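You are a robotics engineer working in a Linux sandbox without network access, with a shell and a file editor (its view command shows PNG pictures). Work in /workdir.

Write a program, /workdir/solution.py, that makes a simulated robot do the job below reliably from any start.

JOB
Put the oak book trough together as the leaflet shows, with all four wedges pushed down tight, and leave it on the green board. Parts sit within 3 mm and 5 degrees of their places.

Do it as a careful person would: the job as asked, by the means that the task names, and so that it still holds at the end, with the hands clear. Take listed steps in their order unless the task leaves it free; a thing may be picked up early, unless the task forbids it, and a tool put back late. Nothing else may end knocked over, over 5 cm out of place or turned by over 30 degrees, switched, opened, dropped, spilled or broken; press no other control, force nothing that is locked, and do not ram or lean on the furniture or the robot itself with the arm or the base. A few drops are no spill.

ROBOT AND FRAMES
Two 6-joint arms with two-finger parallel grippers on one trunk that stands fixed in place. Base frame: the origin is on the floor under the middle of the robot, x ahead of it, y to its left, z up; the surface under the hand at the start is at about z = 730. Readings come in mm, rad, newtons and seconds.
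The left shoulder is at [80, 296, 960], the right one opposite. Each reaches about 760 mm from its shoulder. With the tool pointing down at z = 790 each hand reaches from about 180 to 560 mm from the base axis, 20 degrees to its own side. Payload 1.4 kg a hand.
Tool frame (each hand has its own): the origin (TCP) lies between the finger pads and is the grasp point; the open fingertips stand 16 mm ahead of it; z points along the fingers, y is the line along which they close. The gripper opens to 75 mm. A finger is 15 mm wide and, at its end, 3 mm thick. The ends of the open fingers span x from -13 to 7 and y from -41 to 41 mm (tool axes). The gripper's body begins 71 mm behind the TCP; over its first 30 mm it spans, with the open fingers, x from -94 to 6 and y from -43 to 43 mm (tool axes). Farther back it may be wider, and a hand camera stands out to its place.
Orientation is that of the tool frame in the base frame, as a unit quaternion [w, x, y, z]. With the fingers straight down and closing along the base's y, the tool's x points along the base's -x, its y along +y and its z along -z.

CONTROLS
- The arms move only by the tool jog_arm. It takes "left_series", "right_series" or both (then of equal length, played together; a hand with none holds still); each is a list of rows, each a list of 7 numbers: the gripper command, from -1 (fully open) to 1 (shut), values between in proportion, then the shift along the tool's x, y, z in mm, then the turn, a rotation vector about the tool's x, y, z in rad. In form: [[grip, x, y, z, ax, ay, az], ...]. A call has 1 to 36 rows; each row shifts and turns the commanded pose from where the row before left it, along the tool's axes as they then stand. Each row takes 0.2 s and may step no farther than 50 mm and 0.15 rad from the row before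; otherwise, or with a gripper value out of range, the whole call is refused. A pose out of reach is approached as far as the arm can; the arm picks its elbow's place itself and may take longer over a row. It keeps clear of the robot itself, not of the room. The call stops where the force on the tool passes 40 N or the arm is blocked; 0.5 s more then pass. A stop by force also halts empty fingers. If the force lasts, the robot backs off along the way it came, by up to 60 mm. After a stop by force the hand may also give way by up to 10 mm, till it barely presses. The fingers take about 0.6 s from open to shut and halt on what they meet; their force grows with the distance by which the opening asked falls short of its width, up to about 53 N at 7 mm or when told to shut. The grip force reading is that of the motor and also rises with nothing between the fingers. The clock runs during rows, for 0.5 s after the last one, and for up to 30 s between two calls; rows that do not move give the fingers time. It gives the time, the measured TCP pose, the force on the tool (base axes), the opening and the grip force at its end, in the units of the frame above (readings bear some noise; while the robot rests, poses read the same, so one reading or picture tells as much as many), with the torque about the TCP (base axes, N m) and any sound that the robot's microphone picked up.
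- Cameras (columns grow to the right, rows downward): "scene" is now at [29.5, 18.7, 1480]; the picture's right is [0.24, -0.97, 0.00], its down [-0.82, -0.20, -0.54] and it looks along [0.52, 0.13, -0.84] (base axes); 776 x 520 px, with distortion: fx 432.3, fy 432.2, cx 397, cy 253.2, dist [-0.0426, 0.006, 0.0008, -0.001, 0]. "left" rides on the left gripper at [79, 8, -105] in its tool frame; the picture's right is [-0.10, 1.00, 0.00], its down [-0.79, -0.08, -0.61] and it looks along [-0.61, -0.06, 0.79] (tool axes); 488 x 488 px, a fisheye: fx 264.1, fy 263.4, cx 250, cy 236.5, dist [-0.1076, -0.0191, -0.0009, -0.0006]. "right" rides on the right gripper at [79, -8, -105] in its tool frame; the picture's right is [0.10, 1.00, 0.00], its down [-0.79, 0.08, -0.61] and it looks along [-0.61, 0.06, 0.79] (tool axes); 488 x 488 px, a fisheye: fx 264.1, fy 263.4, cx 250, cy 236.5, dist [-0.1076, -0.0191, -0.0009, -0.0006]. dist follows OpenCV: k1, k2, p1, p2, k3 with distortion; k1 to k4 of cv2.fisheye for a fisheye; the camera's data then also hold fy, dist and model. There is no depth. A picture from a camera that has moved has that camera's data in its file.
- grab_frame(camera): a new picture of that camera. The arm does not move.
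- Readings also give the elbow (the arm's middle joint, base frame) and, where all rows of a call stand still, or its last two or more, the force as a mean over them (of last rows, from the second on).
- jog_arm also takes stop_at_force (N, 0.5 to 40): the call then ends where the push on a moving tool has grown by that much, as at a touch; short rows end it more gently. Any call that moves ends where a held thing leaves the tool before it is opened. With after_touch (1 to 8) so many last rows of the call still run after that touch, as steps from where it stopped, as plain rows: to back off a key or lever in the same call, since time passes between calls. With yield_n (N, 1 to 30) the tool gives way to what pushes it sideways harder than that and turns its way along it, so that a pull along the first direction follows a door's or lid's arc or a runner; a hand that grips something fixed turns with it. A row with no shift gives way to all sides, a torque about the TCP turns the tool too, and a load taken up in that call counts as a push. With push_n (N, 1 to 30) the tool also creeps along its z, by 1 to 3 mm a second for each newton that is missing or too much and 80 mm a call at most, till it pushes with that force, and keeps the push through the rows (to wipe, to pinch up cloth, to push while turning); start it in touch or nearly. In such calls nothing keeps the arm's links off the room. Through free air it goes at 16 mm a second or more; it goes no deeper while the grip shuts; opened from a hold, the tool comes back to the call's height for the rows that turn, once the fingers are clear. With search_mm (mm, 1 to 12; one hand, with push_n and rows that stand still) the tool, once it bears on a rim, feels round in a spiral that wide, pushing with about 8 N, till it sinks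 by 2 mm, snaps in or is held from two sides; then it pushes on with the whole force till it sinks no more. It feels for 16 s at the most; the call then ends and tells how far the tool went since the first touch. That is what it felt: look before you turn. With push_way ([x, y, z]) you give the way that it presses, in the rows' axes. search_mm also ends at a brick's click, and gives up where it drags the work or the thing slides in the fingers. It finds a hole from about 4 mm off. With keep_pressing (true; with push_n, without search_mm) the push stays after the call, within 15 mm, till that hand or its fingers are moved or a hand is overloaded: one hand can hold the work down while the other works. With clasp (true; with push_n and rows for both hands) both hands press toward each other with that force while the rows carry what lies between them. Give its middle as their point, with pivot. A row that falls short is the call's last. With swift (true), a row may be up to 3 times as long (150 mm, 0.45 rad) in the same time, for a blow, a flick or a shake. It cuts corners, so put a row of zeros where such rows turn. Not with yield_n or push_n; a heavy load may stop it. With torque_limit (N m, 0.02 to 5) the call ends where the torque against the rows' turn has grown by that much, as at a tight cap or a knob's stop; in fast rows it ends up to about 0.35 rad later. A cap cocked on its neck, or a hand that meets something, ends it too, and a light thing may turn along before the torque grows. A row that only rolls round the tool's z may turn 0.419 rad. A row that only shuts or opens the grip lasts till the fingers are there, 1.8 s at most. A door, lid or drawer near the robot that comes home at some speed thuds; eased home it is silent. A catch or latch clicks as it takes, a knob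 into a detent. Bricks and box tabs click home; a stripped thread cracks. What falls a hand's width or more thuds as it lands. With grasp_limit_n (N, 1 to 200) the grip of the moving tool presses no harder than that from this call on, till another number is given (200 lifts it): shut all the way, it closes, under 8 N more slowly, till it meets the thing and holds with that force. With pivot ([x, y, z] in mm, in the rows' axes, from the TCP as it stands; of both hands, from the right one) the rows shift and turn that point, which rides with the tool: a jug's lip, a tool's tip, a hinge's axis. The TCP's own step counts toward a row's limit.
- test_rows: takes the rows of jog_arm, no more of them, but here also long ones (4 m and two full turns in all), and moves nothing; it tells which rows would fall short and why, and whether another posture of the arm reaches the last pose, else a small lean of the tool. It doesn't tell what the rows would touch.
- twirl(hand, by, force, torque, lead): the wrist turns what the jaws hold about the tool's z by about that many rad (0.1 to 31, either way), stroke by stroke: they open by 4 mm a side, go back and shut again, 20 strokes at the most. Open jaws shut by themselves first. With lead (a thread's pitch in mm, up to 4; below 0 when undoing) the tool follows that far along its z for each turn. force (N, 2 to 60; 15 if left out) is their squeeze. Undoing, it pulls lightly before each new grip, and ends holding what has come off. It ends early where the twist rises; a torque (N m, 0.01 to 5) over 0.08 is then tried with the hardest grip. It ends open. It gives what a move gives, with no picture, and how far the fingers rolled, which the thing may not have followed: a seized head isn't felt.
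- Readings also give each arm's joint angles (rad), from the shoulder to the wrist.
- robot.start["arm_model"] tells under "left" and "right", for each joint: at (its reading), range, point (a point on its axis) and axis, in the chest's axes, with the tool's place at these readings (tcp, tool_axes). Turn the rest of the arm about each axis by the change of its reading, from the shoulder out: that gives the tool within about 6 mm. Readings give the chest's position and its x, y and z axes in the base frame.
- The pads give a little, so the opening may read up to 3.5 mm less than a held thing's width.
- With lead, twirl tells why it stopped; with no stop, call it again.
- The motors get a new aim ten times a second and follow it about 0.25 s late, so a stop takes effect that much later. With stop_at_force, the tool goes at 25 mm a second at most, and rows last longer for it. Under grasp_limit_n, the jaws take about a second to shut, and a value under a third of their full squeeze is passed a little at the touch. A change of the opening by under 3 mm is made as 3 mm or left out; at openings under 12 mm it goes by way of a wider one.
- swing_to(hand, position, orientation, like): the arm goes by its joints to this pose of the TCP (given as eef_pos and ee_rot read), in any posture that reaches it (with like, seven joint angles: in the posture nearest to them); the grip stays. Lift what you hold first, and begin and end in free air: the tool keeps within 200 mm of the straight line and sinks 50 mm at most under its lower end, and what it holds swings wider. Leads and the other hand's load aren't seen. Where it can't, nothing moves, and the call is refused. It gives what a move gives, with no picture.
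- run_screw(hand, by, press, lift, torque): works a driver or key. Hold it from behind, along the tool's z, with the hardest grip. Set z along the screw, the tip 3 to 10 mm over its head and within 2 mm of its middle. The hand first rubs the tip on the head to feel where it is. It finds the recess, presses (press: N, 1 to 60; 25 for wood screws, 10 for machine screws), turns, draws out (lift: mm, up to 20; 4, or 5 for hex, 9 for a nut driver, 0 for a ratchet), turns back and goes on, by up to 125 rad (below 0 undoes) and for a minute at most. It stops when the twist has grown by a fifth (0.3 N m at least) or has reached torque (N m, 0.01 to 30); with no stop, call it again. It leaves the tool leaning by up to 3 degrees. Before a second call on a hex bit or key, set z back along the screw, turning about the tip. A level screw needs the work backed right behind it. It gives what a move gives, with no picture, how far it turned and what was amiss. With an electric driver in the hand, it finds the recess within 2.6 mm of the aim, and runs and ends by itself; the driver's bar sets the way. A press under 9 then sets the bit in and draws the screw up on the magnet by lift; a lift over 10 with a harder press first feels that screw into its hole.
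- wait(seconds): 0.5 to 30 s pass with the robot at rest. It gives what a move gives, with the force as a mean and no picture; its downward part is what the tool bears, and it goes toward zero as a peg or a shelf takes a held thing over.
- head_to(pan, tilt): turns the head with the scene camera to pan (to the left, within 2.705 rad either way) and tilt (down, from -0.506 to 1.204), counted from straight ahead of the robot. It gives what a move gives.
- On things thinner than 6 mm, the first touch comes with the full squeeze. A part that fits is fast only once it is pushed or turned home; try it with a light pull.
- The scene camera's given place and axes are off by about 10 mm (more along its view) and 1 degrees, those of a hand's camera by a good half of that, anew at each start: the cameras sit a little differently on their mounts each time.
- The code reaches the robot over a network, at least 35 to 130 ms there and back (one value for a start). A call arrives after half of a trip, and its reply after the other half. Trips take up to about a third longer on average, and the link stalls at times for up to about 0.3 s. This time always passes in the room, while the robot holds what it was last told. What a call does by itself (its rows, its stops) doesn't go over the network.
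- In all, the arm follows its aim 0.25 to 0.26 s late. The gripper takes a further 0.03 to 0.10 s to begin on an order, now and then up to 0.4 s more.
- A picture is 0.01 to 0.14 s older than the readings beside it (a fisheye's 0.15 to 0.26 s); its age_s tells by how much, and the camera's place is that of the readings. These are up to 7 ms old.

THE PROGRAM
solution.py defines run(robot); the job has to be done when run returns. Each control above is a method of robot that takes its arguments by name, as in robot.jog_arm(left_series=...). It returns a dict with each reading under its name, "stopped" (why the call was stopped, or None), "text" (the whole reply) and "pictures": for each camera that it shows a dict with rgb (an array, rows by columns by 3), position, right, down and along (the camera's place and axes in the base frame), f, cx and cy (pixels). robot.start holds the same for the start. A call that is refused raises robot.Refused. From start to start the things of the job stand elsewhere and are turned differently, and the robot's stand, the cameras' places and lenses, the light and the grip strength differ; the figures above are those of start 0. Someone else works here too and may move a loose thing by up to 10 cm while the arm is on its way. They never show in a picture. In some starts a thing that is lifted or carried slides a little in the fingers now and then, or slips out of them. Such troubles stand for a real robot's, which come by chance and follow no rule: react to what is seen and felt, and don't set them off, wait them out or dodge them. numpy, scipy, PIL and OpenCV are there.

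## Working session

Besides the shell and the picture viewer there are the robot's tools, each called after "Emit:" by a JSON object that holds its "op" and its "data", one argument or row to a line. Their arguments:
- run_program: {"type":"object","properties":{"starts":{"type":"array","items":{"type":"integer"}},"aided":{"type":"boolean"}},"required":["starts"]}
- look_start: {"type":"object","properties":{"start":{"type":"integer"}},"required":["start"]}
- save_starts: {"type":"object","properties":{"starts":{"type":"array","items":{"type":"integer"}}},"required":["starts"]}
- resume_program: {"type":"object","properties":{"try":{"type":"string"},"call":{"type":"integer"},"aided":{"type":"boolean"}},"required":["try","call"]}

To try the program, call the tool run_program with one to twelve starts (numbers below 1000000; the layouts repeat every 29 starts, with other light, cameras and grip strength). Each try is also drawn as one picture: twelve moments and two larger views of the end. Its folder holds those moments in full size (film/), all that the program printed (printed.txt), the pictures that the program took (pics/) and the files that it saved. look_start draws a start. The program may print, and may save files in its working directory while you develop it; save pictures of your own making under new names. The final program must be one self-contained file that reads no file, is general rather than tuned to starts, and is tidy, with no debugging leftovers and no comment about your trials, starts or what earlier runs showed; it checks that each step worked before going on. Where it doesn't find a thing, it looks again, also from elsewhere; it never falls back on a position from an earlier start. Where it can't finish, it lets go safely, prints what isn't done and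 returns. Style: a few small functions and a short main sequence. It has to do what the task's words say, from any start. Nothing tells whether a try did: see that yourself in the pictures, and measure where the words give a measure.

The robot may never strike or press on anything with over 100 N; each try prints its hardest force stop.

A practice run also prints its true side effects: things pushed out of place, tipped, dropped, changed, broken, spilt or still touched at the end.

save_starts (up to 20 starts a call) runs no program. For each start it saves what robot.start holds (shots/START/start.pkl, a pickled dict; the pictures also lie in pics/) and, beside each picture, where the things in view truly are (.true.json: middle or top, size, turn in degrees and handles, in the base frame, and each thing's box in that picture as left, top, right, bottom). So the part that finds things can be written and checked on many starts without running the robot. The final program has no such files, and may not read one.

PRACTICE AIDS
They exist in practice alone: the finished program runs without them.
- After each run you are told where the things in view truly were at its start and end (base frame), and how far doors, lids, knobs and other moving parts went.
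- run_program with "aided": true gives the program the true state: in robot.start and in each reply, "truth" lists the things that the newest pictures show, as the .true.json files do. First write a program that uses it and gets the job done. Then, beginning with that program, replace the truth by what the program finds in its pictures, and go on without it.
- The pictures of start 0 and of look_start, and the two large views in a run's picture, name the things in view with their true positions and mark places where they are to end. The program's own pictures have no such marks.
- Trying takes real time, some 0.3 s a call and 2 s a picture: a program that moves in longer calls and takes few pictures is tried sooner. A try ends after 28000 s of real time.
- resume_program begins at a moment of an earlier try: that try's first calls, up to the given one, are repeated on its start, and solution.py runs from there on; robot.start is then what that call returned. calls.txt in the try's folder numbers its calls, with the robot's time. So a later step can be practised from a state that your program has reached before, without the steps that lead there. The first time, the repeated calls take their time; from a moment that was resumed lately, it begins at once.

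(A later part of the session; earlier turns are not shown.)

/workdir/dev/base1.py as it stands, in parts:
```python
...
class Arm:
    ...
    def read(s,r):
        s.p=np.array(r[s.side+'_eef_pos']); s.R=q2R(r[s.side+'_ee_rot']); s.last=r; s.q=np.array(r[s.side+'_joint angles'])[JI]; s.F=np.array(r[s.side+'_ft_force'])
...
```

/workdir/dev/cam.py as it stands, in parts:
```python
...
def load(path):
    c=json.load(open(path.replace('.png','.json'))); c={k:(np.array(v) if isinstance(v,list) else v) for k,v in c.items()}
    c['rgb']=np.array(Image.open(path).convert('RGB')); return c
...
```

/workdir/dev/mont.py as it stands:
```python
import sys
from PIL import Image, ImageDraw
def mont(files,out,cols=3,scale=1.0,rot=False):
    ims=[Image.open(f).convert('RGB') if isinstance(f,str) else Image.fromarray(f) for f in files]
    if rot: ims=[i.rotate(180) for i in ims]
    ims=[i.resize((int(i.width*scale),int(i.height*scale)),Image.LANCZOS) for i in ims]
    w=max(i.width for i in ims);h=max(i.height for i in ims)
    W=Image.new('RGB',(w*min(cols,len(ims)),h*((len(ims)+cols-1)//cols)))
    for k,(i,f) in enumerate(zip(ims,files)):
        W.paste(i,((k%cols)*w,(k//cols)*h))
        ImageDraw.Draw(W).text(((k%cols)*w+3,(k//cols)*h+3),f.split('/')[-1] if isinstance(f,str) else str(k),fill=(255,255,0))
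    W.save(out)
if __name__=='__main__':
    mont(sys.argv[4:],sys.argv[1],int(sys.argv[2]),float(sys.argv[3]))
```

View /tmp/m.png

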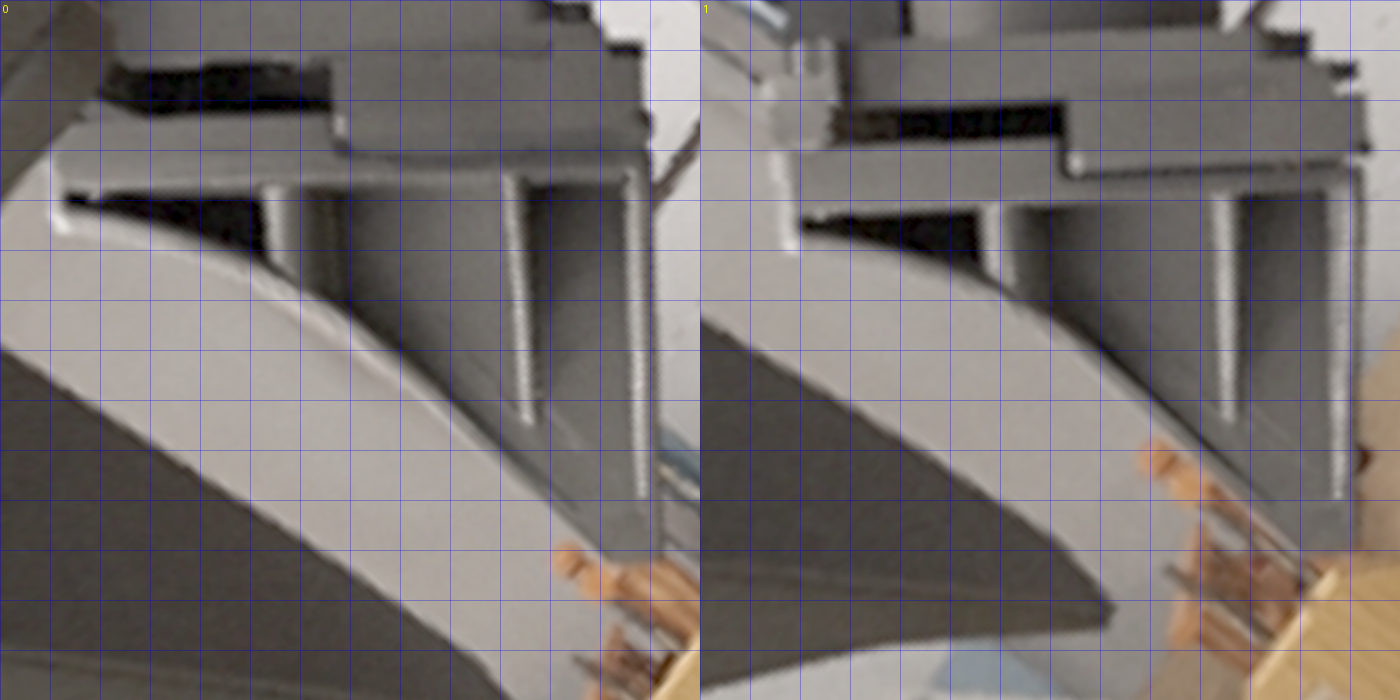

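View /tmp/m2.png

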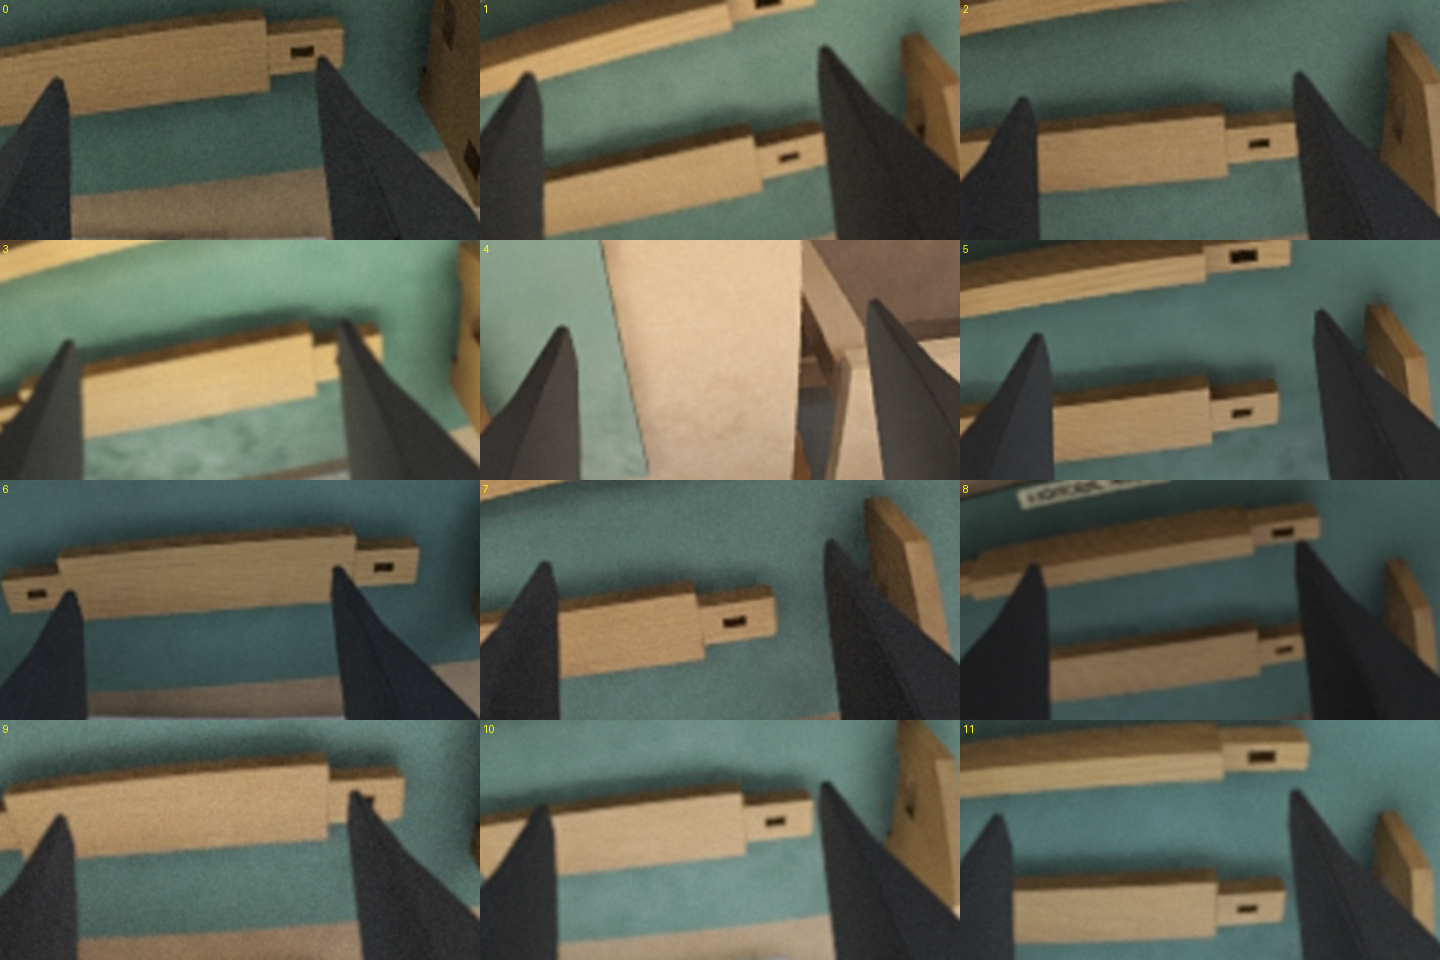

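```bash
mkdir -p /workdir/src; cd /workdir/src; cat > a_geom.py <<'EOF'
import itertools

import cv2
import numpy as np
from scipy.spatial import ConvexHull
from scipy.spatial.transform import Rotation

# ---------------------------------------------------------------- poses (4 x 4, mm)

X, Y, Z = np.eye(3)
norm = np.linalg.norm


def pose(at=(0, 0, 0), turn=(0, 0, 0)):
    """A pose from a position and a rotation vector (rad) or matrix."""
    T = np.eye(4)
    T[:3, :3] = turn if np.ndim(turn) == 2 else Rotation.from_rotvec(turn).as_matrix()
    T[:3, 3] = at
    return T


def shift(x=0.0, y=0.0, z=0.0):
    return pose((x, y, z))


def spin(axis, degrees):
    return pose(turn=axis * np.radians(degrees))


def inv(T):
    return pose(-T[:3, :3].T @ T[:3, 3], T[:3, :3].T)


def apply(T, points):
    return np.asarray(points, float) @ T[:3, :3].T + T[:3, 3]


def rotvec(T):
    return Rotation.from_matrix(T[:3, :3]).as_rotvec()


def gap(A, B):
    """Shift and turn (base axes) that take pose A to pose B."""
    return np.r_[B[:3, 3] - A[:3, 3], rotvec(B @ inv(A))]


def moved(T, step):
    """Pose T shifted and turned about its own origin (base axes)."""
    return pose(T[:3, 3] + step[:3], pose(turn=step[3:])[:3, :3] @ T[:3, :3])


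def heading(T):
    return np.degrees(np.arctan2(-T[0, 1], T[1, 1]))


# ---------------------------------------------------------------- shapes


def box(xs, ys, zs):
    return np.array(list(itertools.product(xs, ys, zs)), float)


def planes(corners):
    return np.unique(ConvexHull(corners).equations.round(6), axis=0)


def span(faces, origin, rays):
    """Where the rays enter and leave a convex body, in ray lengths."""
    slope = rays @ faces[:, :3].T
    slope[np.abs(slope) < 1e-9] = 1e-9
    t = -(faces[:, :3] @ origin + faces[:, 3]) / slope
    return np.where(slope < 0, t, 0).max(1).clip(0), np.where(slope > 0, t, 1e9).min(1)


class Shape:
    """Convex solids less convex holes, with points sampled along their sharp edges."""

    def __init__(self, solids, holes=(), colour="oak", pitch=1.5):
        self.solids, self.holes = [planes(c) for c in solids], [planes(c) for c in holes]
        self.corners, self.colour, self.pitch = np.vstack(solids), colour, pitch
        edges = [self.edges(c, 1) for c in solids] + [self.edges(c, -1) for c in holes]
        self.points, self.along, self.side_a, self.side_b = (np.vstack(e) for e in zip(*edges))

    def contains(self, points, margin=0.0):
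        def within(bodies, grow):
            return sum(((points @ f[:, :3].T + f[:, 3] < grow).all(-1) for f in bodies), np.zeros(points.shape[:-1], bool))
        return within(self.solids, margin) & ~within(self.holes, -margin)

    def edges(self, corners, sign):
        """Point, direction and both face normals along the outer edges that this piece makes."""
        faces, rows = planes(corners), []
        on = np.abs(corners @ faces[:, :3].T + faces[:, 3]) < 1e-3
        for i, j in itertools.combinations(range(len(corners)), 2):
            shared = faces[on[i] & on[j], :3] * sign
            if len(shared) == 2:
                length = norm(corners[j] - corners[i])
                along, n = (corners[j] - corners[i]) / length, int(length / self.pitch)
                for k in range(n):
                    p = corners[i] + along * length * (k + 0.5) / n
                    rows += [(p, along, shared[0] * s, shared[1] * t) for s, t in ([(1, 1)] if sign > 0 else [(1, -1), (-1, 1)])]
        p, along, a, b = (np.array(c) for c in zip(*rows))
        probes = [self.contains(p + 0.05 * (a * s + b * t)) for s, t in ((-1, -1), (1, -0.9), (-0.9, 1), (1, 1))]
        keep = probes[0] & ~probes[1] & ~probes[2] & ~probes[3]
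        return p[keep], along[keep], a[keep], b[keep]

    def first_hit(self, origin, rays):
        """How far along each ray (in ray lengths) the shape begins."""
        first = np.full(len(rays), np.inf)
        holes = [span(f, origin, rays) for f in self.holes]
        for faces in self.solids:
            near, far = span(faces, origin, rays)
            for enter, leave in holes:
                near = np.where((enter <= near + 1e-4) & (leave > near) & (leave > enter), leave + 1e-4, near)
            first = np.where(near < far, np.minimum(first, near), first)
        return first
EOF
cat > b_kit.py <<'EOF'


# ---------------------------------------------------------------- the kit
# Part axes, as in the finished trough: x to the back, y to the left, z up.

BOARD_Z = 740.0
SHOULDER, TIP = 110.0, 164.0
END_HALF = 9.0
SLOT_Y, SLOT_HALF = (126.5, 143.0), 4.3
MORTISE = {"shelf": (-22.0, 39.5), "rail": (43.0, 106.0)}
TENON = {"shelf": (16.0, 9.0), "rail": (9.0, 12.0)}
BODY = {"shelf": (29.0, 9.0), "rail": (9.0, 22.0)}
WEDGE_LENGTH = 64.0


def bar_shape(kind):
    (w, h), (a, b) = BODY[kind], TENON[kind]
    tenons = np.vstack([box((-a, a), (1.5 - TIP, TIP - 1.5), (-b, b)), box((1.5 - a, a - 1.5), (-TIP, TIP), (1.5 - b, b - 1.5))])
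    slots = [box((-SLOT_HALF, SLOT_HALF), np.multiply(SLOT_Y, s), (-b, b)) for s in (1, -1)]
    return Shape([box((-w, w), (-SHOULDER, SHOULDER), (-h, h)), tenons], slots)


def end_shape():
    faces = (-END_HALF, END_HALF)
    outline = [(x, y, z) for x, z in ((-70, 0), (70, 0), (70, 135), (0, 135), (-70, 70)) for y in faces]
    holes = [box((-40, 40), faces, (0, 10))]
    for kind, (x, z) in MORTISE.items():
        a, b = np.add(TENON[kind], 0.5)
        holes.append(box((x - a, x + a), faces, (z - b, z + b)))
    return Shape([np.array(outline, float)], holes)


SHAPES = {
    "board": Shape([box((-165, 165), (-380, 380), (-10, 0))], colour="green", pitch=4),
    "shelf": bar_shape("shelf"),
    "rail": bar_shape("rail"),
    "end": end_shape(),
    "block": Shape([box((-85, 85), (-22, 22), (0, 30))], colour="pale"),
    "wedge": Shape([np.vstack([box((-4, 4), (-5.5, 5.5), [0]), box((-4, 4), (-8.5, 8.5), [WEDGE_LENGTH])])], colour="dark", pitch=1),
}
EOF
cat > c_see.py <<'EOF'


# ---------------------------------------------------------------- seeing


class Thing:
    """Something with a pose: a part, a hand or a camera. It moves with its parent."""

    def __init__(self, name, T, shape=None, parent=None):
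        self.name, self.T, self.shape = name, T, shape
        self.parent, self.children = None, []
        self.attach(parent)

    def attach(self, parent):
        if self.parent:
            self.parent.children.remove(self)
        self.parent = parent
        if parent:
            parent.children.append(self)

    def place(self, T):
        motion = T @ inv(self.T)
        for child in self.children:
            child.place(motion @ child.T)
        self.T = moved(pose(T[:3, 3]), np.r_[0, 0, 0, rotvec(T)])

    def lineage(self):
        return [self] + (self.parent.lineage() if self.parent else [])

    @property
    def at(self):
        return self.T[:3, 3]


def camera_pose(picture):
    T = pose(picture["position"], np.column_stack([picture[k] for k in ("right", "down", "along")]))
    return pose(T[:3, 3], rotvec(T))


class View:
    """A picture with its camera."""

    def __init__(self, picture, camera):
        self.lens, self.camera = picture, camera
        self.fisheye = picture["model"] == "fisheye"
        self.rgb = cv2.GaussianBlur(picture["rgb"].astype(np.float32), (0, 0), 0.6)

    def project(self, points):
        """Pixels of base-frame points, and whether they fall inside the picture."""
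        x, y, z = np.moveaxis(apply(inv(self.camera.T), points), -1, 0)
        k, lens = self.lens["dist"], self.lens
        r = np.hypot(x, y) + 1e-9
        angle = np.arctan2(r, z)
        if self.fisheye:
            scale = angle * np.polyval([k[3], k[2], k[1], k[0], 1], angle ** 2) / r
            u, v = x * scale, y * scale
        else:
            x, y = x / np.maximum(z, 1), y / np.maximum(z, 1)
            r2 = x * x + y * y
            scale = np.polyval([k[4], k[1], k[0], 1], r2)
            u = x * scale + 2 * k[2] * x * y + k[3] * (r2 + 2 * x * x)
            v = y * scale + 2 * k[3] * x * y + k[2] * (r2 + 2 * y * y)
        u, v = lens["cx"] + lens["f"] * u, lens["cy"] + lens["fy"] * v
        rows, columns = self.rgb.shape[:2]
        inside = (angle < 1.03) & (u > 4) & (v > 4) & (u < columns - 5) & (v < rows - 5)
        return np.stack([u, v], -1), inside

    def sample(self, pixels):
        flat = pixels.reshape(len(pixels), -1, 2).astype(np.float32)
        return cv2.remap(self.rgb, flat, None, cv2.INTER_CUBIC, borderMode=cv2.BORDER_REPLICATE).reshape(pixels.shape[:-1] + (3,)).clip(0)


def likeness(rgb, colour):
    """0 to 1: how well pixels go with a material."""
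    red, green, blue = np.moveaxis(np.log(rgb + 6), -1, 0)

    def above(value, level, width):
        return 0.5 + 0.5 * np.tanh((value - level) / width)
    if colour == "green":
        return above(green - red, 0.07, 0.07)
    if colour == "oak":
        return above(red - green, 0.0, 0.07) * above(red - blue, 0.3, 0.15)
    if colour == "pale":
        return above(red - green, -0.04, 0.05) * above(red, 4.2, 0.3)
    if colour == "dark":
        return above(red - green, 0.1, 0.1) * above(-green, -4.5, 0.3)
    return above(-np.abs(red - blue), -0.3, 0.1) * above(-green, -4.4, 0.3)


def visible_edges(view, thing, blockers):
    """Indices of the thing's edge points that the camera sees, and which of them lie on its outline."""
    shape, eye = thing.shape, apply(inv(thing.T), view.camera.at)
    to_eye = eye - shape.points
    distance = norm(to_eye, axis=1)
    a, b = ((side * to_eye).sum(1) / distance for side in (shape.side_a, shape.side_b))
    outline = (np.maximum(a, b) > 0.02) & (np.minimum(a, b) <= 0.02)
    crease = (np.minimum(a, b) > 0.2) & ((shape.side_a * shape.side_b).sum(1) < 0.5)
    points = apply(thing.T, shape.points)
    length = shape.pitch * view.lens["f"] / distance * norm(np.cross(shape.along, to_eye), axis=1) / distance
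    spaced = np.diff(np.floor(np.cumsum(length) / 3), prepend=-1) > 0
    index = np.flatnonzero((outline | crease) & spaced & view.project(points)[1])
    for T, blocker in blockers:
        local = inv(T)
        origin = apply(local, view.camera.at)
        index = index[blocker.first_hit(origin, apply(local, points[index]) - origin) > 1 - 0.6 / distance[index]]
    return index, outline[index]


def match_edges(view, thing, index, outline, reach):
    """For each edge point: where it is, its miss in pixels, the miss's change per mm, and a weight."""
    shape, R = thing.shape, thing.T[:3, :3]
    points = apply(thing.T, shape.points[index])
    pixels = view.project(points)[0]
    rate = np.stack([view.project(points + 0.1 * axis)[0] - pixels for axis in (X, Y, Z)], -1) / 0.1
    along = np.einsum("nij,nj->ni", rate, shape.along[index] @ R.T)
    along /= norm(along, axis=1, keepdims=True) + 1e-9
    out = along[:, ::-1] * [1, -1]
    bulge = np.einsum("nij,nj->ni", rate, (shape.side_a[index] + shape.side_b[index]) @ R.T)
    out *= np.where((out * bulge).sum(1) < 0, -1, 1)[:, None]
    steps = np.arange(-reach - 2, reach + 2.1, 0.5)
    line = pixels[:, None] + steps[:, None] * out[:, None]
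    profile = sum(view.sample(line + s * along[:, None]) for s in (-1.2, 0, 1.2)) / 3
    slope = norm(profile[:, 5:-3] - profile[:, 3:-5], axis=2)
    like = likeness(profile, shape.colour)
    inner, outer = like[:, :-8], like[:, 8:]
    fits = np.where(outline[:, None], inner * (1 - 0.8 * outer), 0.3 * np.minimum(inner, outer))
    contrast = slope / (norm(profile[:, 4:-4], axis=2) + 30)
    peak = np.zeros(slope.shape, bool)
    peak[:, 1:-1] = (slope[:, 1:-1] >= slope[:, :-2]) & (slope[:, 1:-1] > slope[:, 2:])
    quality = peak * fits * np.clip((contrast - 0.02) / 0.08, 0, 1)
    best = (quality * np.sqrt(contrast) * np.exp(-0.5 * (steps[4:-4] / (0.7 * reach)) ** 2)).argmax(1).clip(1, slope.shape[1] - 2)
    n = np.arange(len(best))
    left, mid, right = slope[n, best - 1], slope[n, best], slope[n, best + 1]
    miss = steps[4:-4][best] + 0.25 * (left - right) / np.minimum(left - 2 * mid + right, -1e-6)
    return points, miss.clip(-reach, reach), np.einsum("ni,nij->nj", out, rate), quality[n, best]


def fit(views, things, freedom, blockers=(), reaches=(12, 8, 5, 3, 2, 2)):
    """Moves the things in `freedom` (each with the spread of its six coordinates) till the edges agree.

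    Gives for each thing the share of its outline that was found and the number of points on it."""
    free = list(freedom)
    spread = np.concatenate([freedom[f] for f in free])
    total = np.zeros(len(spread))
    for reach in reaches:
        solid = [(t.T, t.shape) for t in things] + list(blockers)
        rows, misses, weights, tally = [], [], [], {t: np.zeros(2) for t in things}
        for view, thing in itertools.product(views, things):
            index, outline = visible_edges(view, thing, solid)
            if not len(index):
                continue
            points, miss, rate, weight = match_edges(view, thing, index, outline, reach)
            tally[thing] += ((weight > 0.05) & (np.abs(miss) < 1.3) & outline).sum(), outline.sum()
            signs = [(f in thing.lineage()) - (f in view.camera.lineage()) for f in free]
            rows.append(np.hstack([s * np.hstack([rate, np.cross(points - f.at, rate)]) for s, f in zip(signs, free)]))
            misses.append(miss)
            weights.append(weight)
        if not rows:
            break
        J, miss, weight = np.vstack(rows) * spread, np.concatenate(misses), np.concatenate(weights)
        step = np.zeros(len(spread))
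        for scale in reach * np.array([0.8, 0.5, 0.35, 0.25]):
            w = weight / (1 + ((miss - J @ step) / scale) ** 2) ** 2 / (reach / 2) ** 2
            step = np.linalg.solve(J.T @ (J * w[:, None]) + np.eye(len(step)), J.T @ (w * miss) - total)
        total += step
        for f, change in zip(free, (step * spread).reshape(-1, 6)):
            f.place(moved(f.T, change))
    return {t: (found / max(seen, 1), seen) for t, (found, seen) in tally.items()}


def loose(mm, degrees):
    return np.r_[[mm] * 3, [np.radians(degrees)] * 3]


def sliding(mm, degrees):
    return loose(mm, degrees) * [1, 1, 0, 0, 0, 1]
EOF
cat > /workdir/dev/dbg.py <<'EOF'
def overlay(view, things, blockers=(), scale=2, crop=None):
    im=cv2.resize(view.lens['rgb'],None,fx=scale,fy=scale,interpolation=cv2.INTER_CUBIC)
    solid=[(t.T,t.shape) for t in things]+list(blockers)
    for t in things:
        idx,outl=visible_edges(view,t,solid)
        if not len(idx): continue
        pts,miss,rate,w=match_edges(view,t,idx,outl,2)
        px=(view.project(pts)[0]+.5)*scale-.5
        for p,m,ww,o in zip(px,miss,w,outl):
            col=(255,0,0) if ww<.05 or abs(m)>1.3 else ((0,255,255) if o else (0,0,255))
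            cv2.circle(im,(int(round(p[0]*16)),int(round(p[1]*16))),12 if scale<3 else 16,col,-1,cv2.LINE_AA,4)
    if crop is not None: im=im[crop[1]*scale:crop[3]*scale,crop[0]*scale:crop[2]*scale]
    return im
def show(T): return np.r_[T[:3,3],np.degrees(rotvec(T))].round(2)
np.set_printoptions(precision=2, suppress=True, linewidth=170)
EOF
cat > /workdir/dev/lib.py <<'EOF'
import glob, pickle, sys, json, time
sys.path.insert(0,'/workdir/dev')
from mont import mont
for _f in sorted(glob.glob('/workdir/src/[a-y]_*.py'))+['/workdir/dev/dbg.py']:
    exec(compile(open(_f).read(),_f,'exec'))
def truth_things(tr):
    out=[]
    for t in tr:
        k={'green board':'board','trough shelf':'shelf','trough rail':'rail','trough end':'end','dark wedge':'wedge','wedge block':'block'}.get(t['name'])
        if k:
            c=np.array(t.get('centre',t.get('top')),float); c[2]={'board':740,'shelf':749,'rail':762,'end':740,'wedge':745,'block':740}[k]
            out.append(Thing(k,pose(c,[0,0,np.radians(t['yaw']+90)]),SHAPES[k]))
    return out
EOF
cd /workdir; cat > /tmp/t.py <<'EOF'
exec(open('/workdir/dev/lib.py').read())
print({k:len(s.points) for k,s in SHAPES.items()})
log=pickle.load(open('runs/005_start4/log.pkl','rb'))
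things=truth_things(json.load(open('shots/4/pics/000_scene.true.json'))['things'])
def finger(s,o):
    return np.vstack([box((-4,8),(s*(o/2-1),s*(o/2+5)),[17]),box((-75,9),(s*(o/2-1),s*(o/2+26)),[-58])])
GR=Shape([finger(1,75),finger(-1,75),box((-100,10),(-50,50),(-101,-56))],pitch=30)
ims=[]
for i,(rd,r) in enumerate(log):
    side=list(r['pictures'])[0]; pic=r['pictures'][side]
    if i>13: break
    q=rd[side+'_ee_rot']; H=pose(rd[side+'_eef_pos'],Rotation.from_quat([*q[1:],q[0]]).as_matrix())
    hand=Thing('hand',H); cam=Thing('cam',camera_pose(pic),parent=hand); v=View(pic,cam)
    t0=time.time()
    for rr in [(40,30,24,18),(12,8,5,3,2,2)]:
        res=fit([v],things,{hand:loose(10,4)},[(hand.T,GR)],rr)
    g=gap(H,hand.T)
    print(i,side,g[:3],np.degrees(g[3:]),[(t.name,round(a,2),int(n)) for t,(a,n) in res.items() if n>10],round(time.time()-t0,2))
    ims.append(overlay(v,things,[(hand.T,GR)]))
mont([ims[i][:800] for i in (0,4,6,8)],'/tmp/m.png',2)
EOF
python3 /tmp/t.py
```

```text
{'board': 1096, 'shelf': 1368, 'rail': 1312, 'end': 1032, 'block': 648, 'wedge': 344}
0 left [12.79  5.95 -5.8 ] [ 1.33 -3.95 -1.39] [('board', np.float64(0.89), 113), ('shelf', np.float64(0.99), 151), ('rail', np.float64(1.0), 48), ('end', np.float64(0.68), 168)] 0.23
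1 left [12.68  6.11 -5.87] [ 1.27 -3.99 -1.37] [('board', np.float64(0.88), 113), ('shelf', np.float64(0.98), 151), ('rail', np.float64(1.0), 48), ('end', np.float64(0.68), 168)] 0.24
2 left [11.12  3.68 -9.07] [ 1.27 -4.34 -1.19] [('board', np.float64(0.82), 104), ('shelf', np.float64(0.99), 208), ('rail', np.float64(0.99), 88), ('end', np.float64(0.72), 64)] 0.26
3 left [15.69 -0.88 -7.35] [ 0.82 -4.06 -1.08] [('board', np.float64(0.96), 97), ('shelf', np.float64(0.99), 222), ('rail', np.float64(1.0), 16), ('end', np.float64(0.7), 107)] 0.24
4 left [ 14.37  -4.22 -10.36] [ 1.26 -3.92 -1.28] [('board', np.float64(0.93), 145), ('shelf', np.float64(0.98), 180), ('rail', np.float64(0.99), 172), ('end', np.float64(0.98), 81)] 0.29
5 left [13.08  3.57 -7.85] [ 1.35 -4.01 -1.16] [('board', np.float64(0.94), 89), ('shelf', np.float64(1.0), 132), ('rail', np.float64(0.98), 189), ('end', np.float64(0.85), 118)] 0.22
6 left [ 10.9  -16.57  -6.74] [ 0.77 -3.69 -0.66] [('board', np.float64(0.97), 158), ('shelf', np.float64(0.94), 177), ('rail', np.float64(1.0), 238), ('end', np.float64(0.64), 94), ('end', np.float64(0.94), 82)] 0.25
7 left [  8.78 -12.69  -6.94] [ 2.03 -3.75 -0.54] [('board', np.float64(0.99), 170), ('shelf', np.float64(0.96), 147), ('end', np.float64(0.91), 169)] 0.21
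8 left [-10.92  -8.88  -6.26] [ 3.14 -3.05 -1.33] [('board', np.float64(0.97), 182), ('rail', np.float64(0.64), 11), ('end', np.float64(0.55), 141)] 0.24
9 left [-12.89 -10.02  -6.47] [ 3.5  -3.22 -1.73] [('board', np.float64(0.99), 144), ('shelf', np.float64(0.91), 11), ('end', np.float64(0.64), 146)] 0.22
10 left [8.4  0.   7.61] [-0.11 -3.3   0.11] [('board', np.float64(1.0), 87)] 0.12
11 left [7.94 0.   6.4 ] [-0.58 -3.02  0.68] [] 0.11
12 left [4.29 0.   3.02] [-0.91 -1.96  1.29] [] 0.03
13 right [-3.2   6.13 -0.83] [-0.4   6.51 -0.58] [('board', np.float64(0.99), 161), ('shelf', np.float64(0.99), 99), ('rail', np.float64(0.92), 59), ('wedge', np.float64(0.76), 37), ('wedge', np.float64(0.74), 38), ('end', np.float64(0.92), 48), ('wedge', np.float64(0.69), 29), ('block', np.float64(1.0), 141)] 0.26
```

View /tmp/m.png

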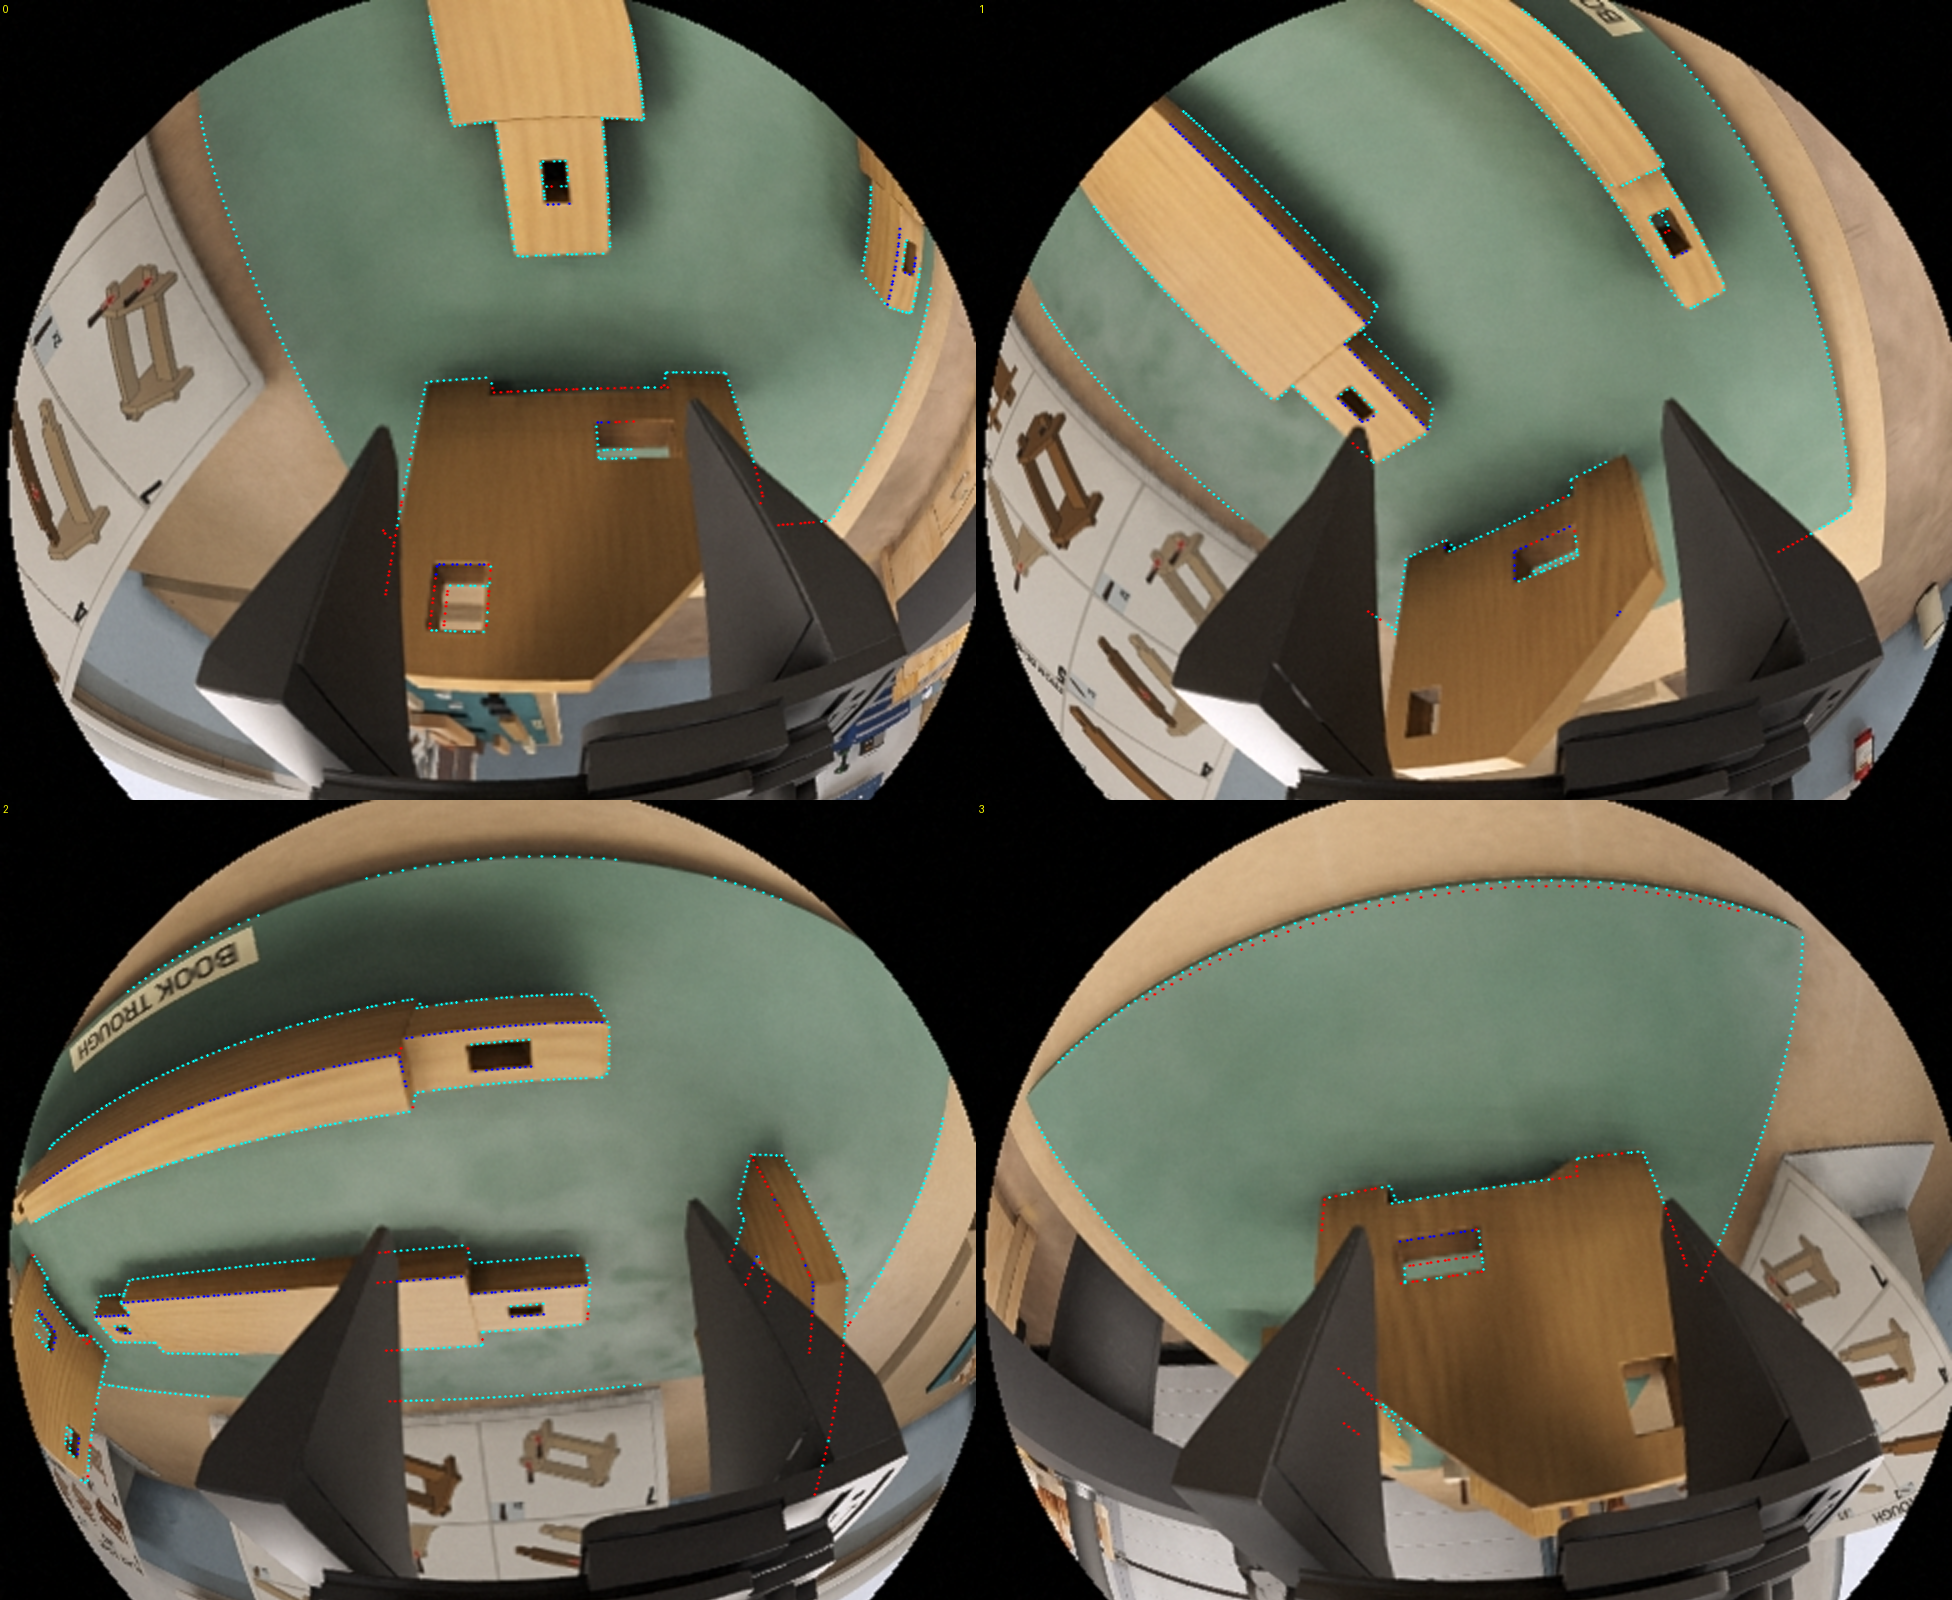

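```bash
cd /workdir; ls -la . src dev runs; wc -l src/* dev/*
```

```text
.:
total 40
drwxr-xr-x  8 agent agent 4096 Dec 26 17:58 .
drwxr-xr-x 22 root  root  4096 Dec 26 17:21 ..
drwxr-xr-x  2 agent agent 4096 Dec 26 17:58 dev
drwxr-xr-x  2 agent agent 4096 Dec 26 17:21 pics
drwxr-xr-x  7 agent agent 4096 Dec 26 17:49 runs
drwxr-xr-x 42 agent agent 4096 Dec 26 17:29 shots
-rw-r--r--  1 agent agent 4104 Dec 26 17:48 solution.py
drwxr-xr-x  2 agent agent 4096 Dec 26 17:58 src
drwxr-xr-x  3 agent agent 4096 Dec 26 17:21 start0

dev:
total 36
drwxr-xr-x 2 agent agent 4096 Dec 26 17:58 .
drwxr-xr-x 8 agent agent 4096 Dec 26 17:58 ..
-rw-r--r-- 1 agent agent 1437 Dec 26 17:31 base0.py
-rw-r--r-- 1 agent agent 3034 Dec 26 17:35 base1.py
-rw-r--r-- 1 agent agent 1134 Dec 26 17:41 cam.py
-rw-r--r-- 1 agent agent  884 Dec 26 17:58 dbg.py
-rw-r--r-- 1 agent agent 1544 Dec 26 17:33 kin.py
-rw-r--r-- 1 agent agent  672 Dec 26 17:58 lib.py
-rw-r--r-- 1 agent agent  789 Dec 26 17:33 mont.py

runs:
total 28
drwxr-xr-x 7 agent agent 4096 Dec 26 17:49 .
drwxr-xr-x 8 agent agent 4096 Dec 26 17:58 ..
drwxr-xr-x 4 agent agent 4096 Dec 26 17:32 003_start4
drwxr-xr-x 4 agent agent 4096 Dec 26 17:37 004_start21
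drwxr-xr-x 4 agent agent 4096 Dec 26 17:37 004_start4
drwxr-xr-x 4 agent agent 4096 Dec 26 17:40 005_start4
drwxr-xr-x 4 agent agent 4096 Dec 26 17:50 006_start4

src:
total 32
drwxr-xr-x 2 agent agent 4096 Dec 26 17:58 .
drwxr-xr-x 8 agent agent 4096 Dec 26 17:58 ..
-rw-r--r-- 1 agent agent 4240 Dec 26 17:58 a_geom.py
-rw-r--r-- 1 agent agent 1605 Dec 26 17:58 b_kit.py
-rw-r--r-- 1 agent agent 8221 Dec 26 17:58 c_see.py
  115 src/a_geom.py
   40 src/b_kit.py
  176 src/c_see.py
   27 dev/base0.py
   60 dev/base1.py
   20 dev/cam.py
   15 dev/dbg.py
   31 dev/kin.py
   13 dev/lib.py
   14 dev/mont.py
  511 total
```

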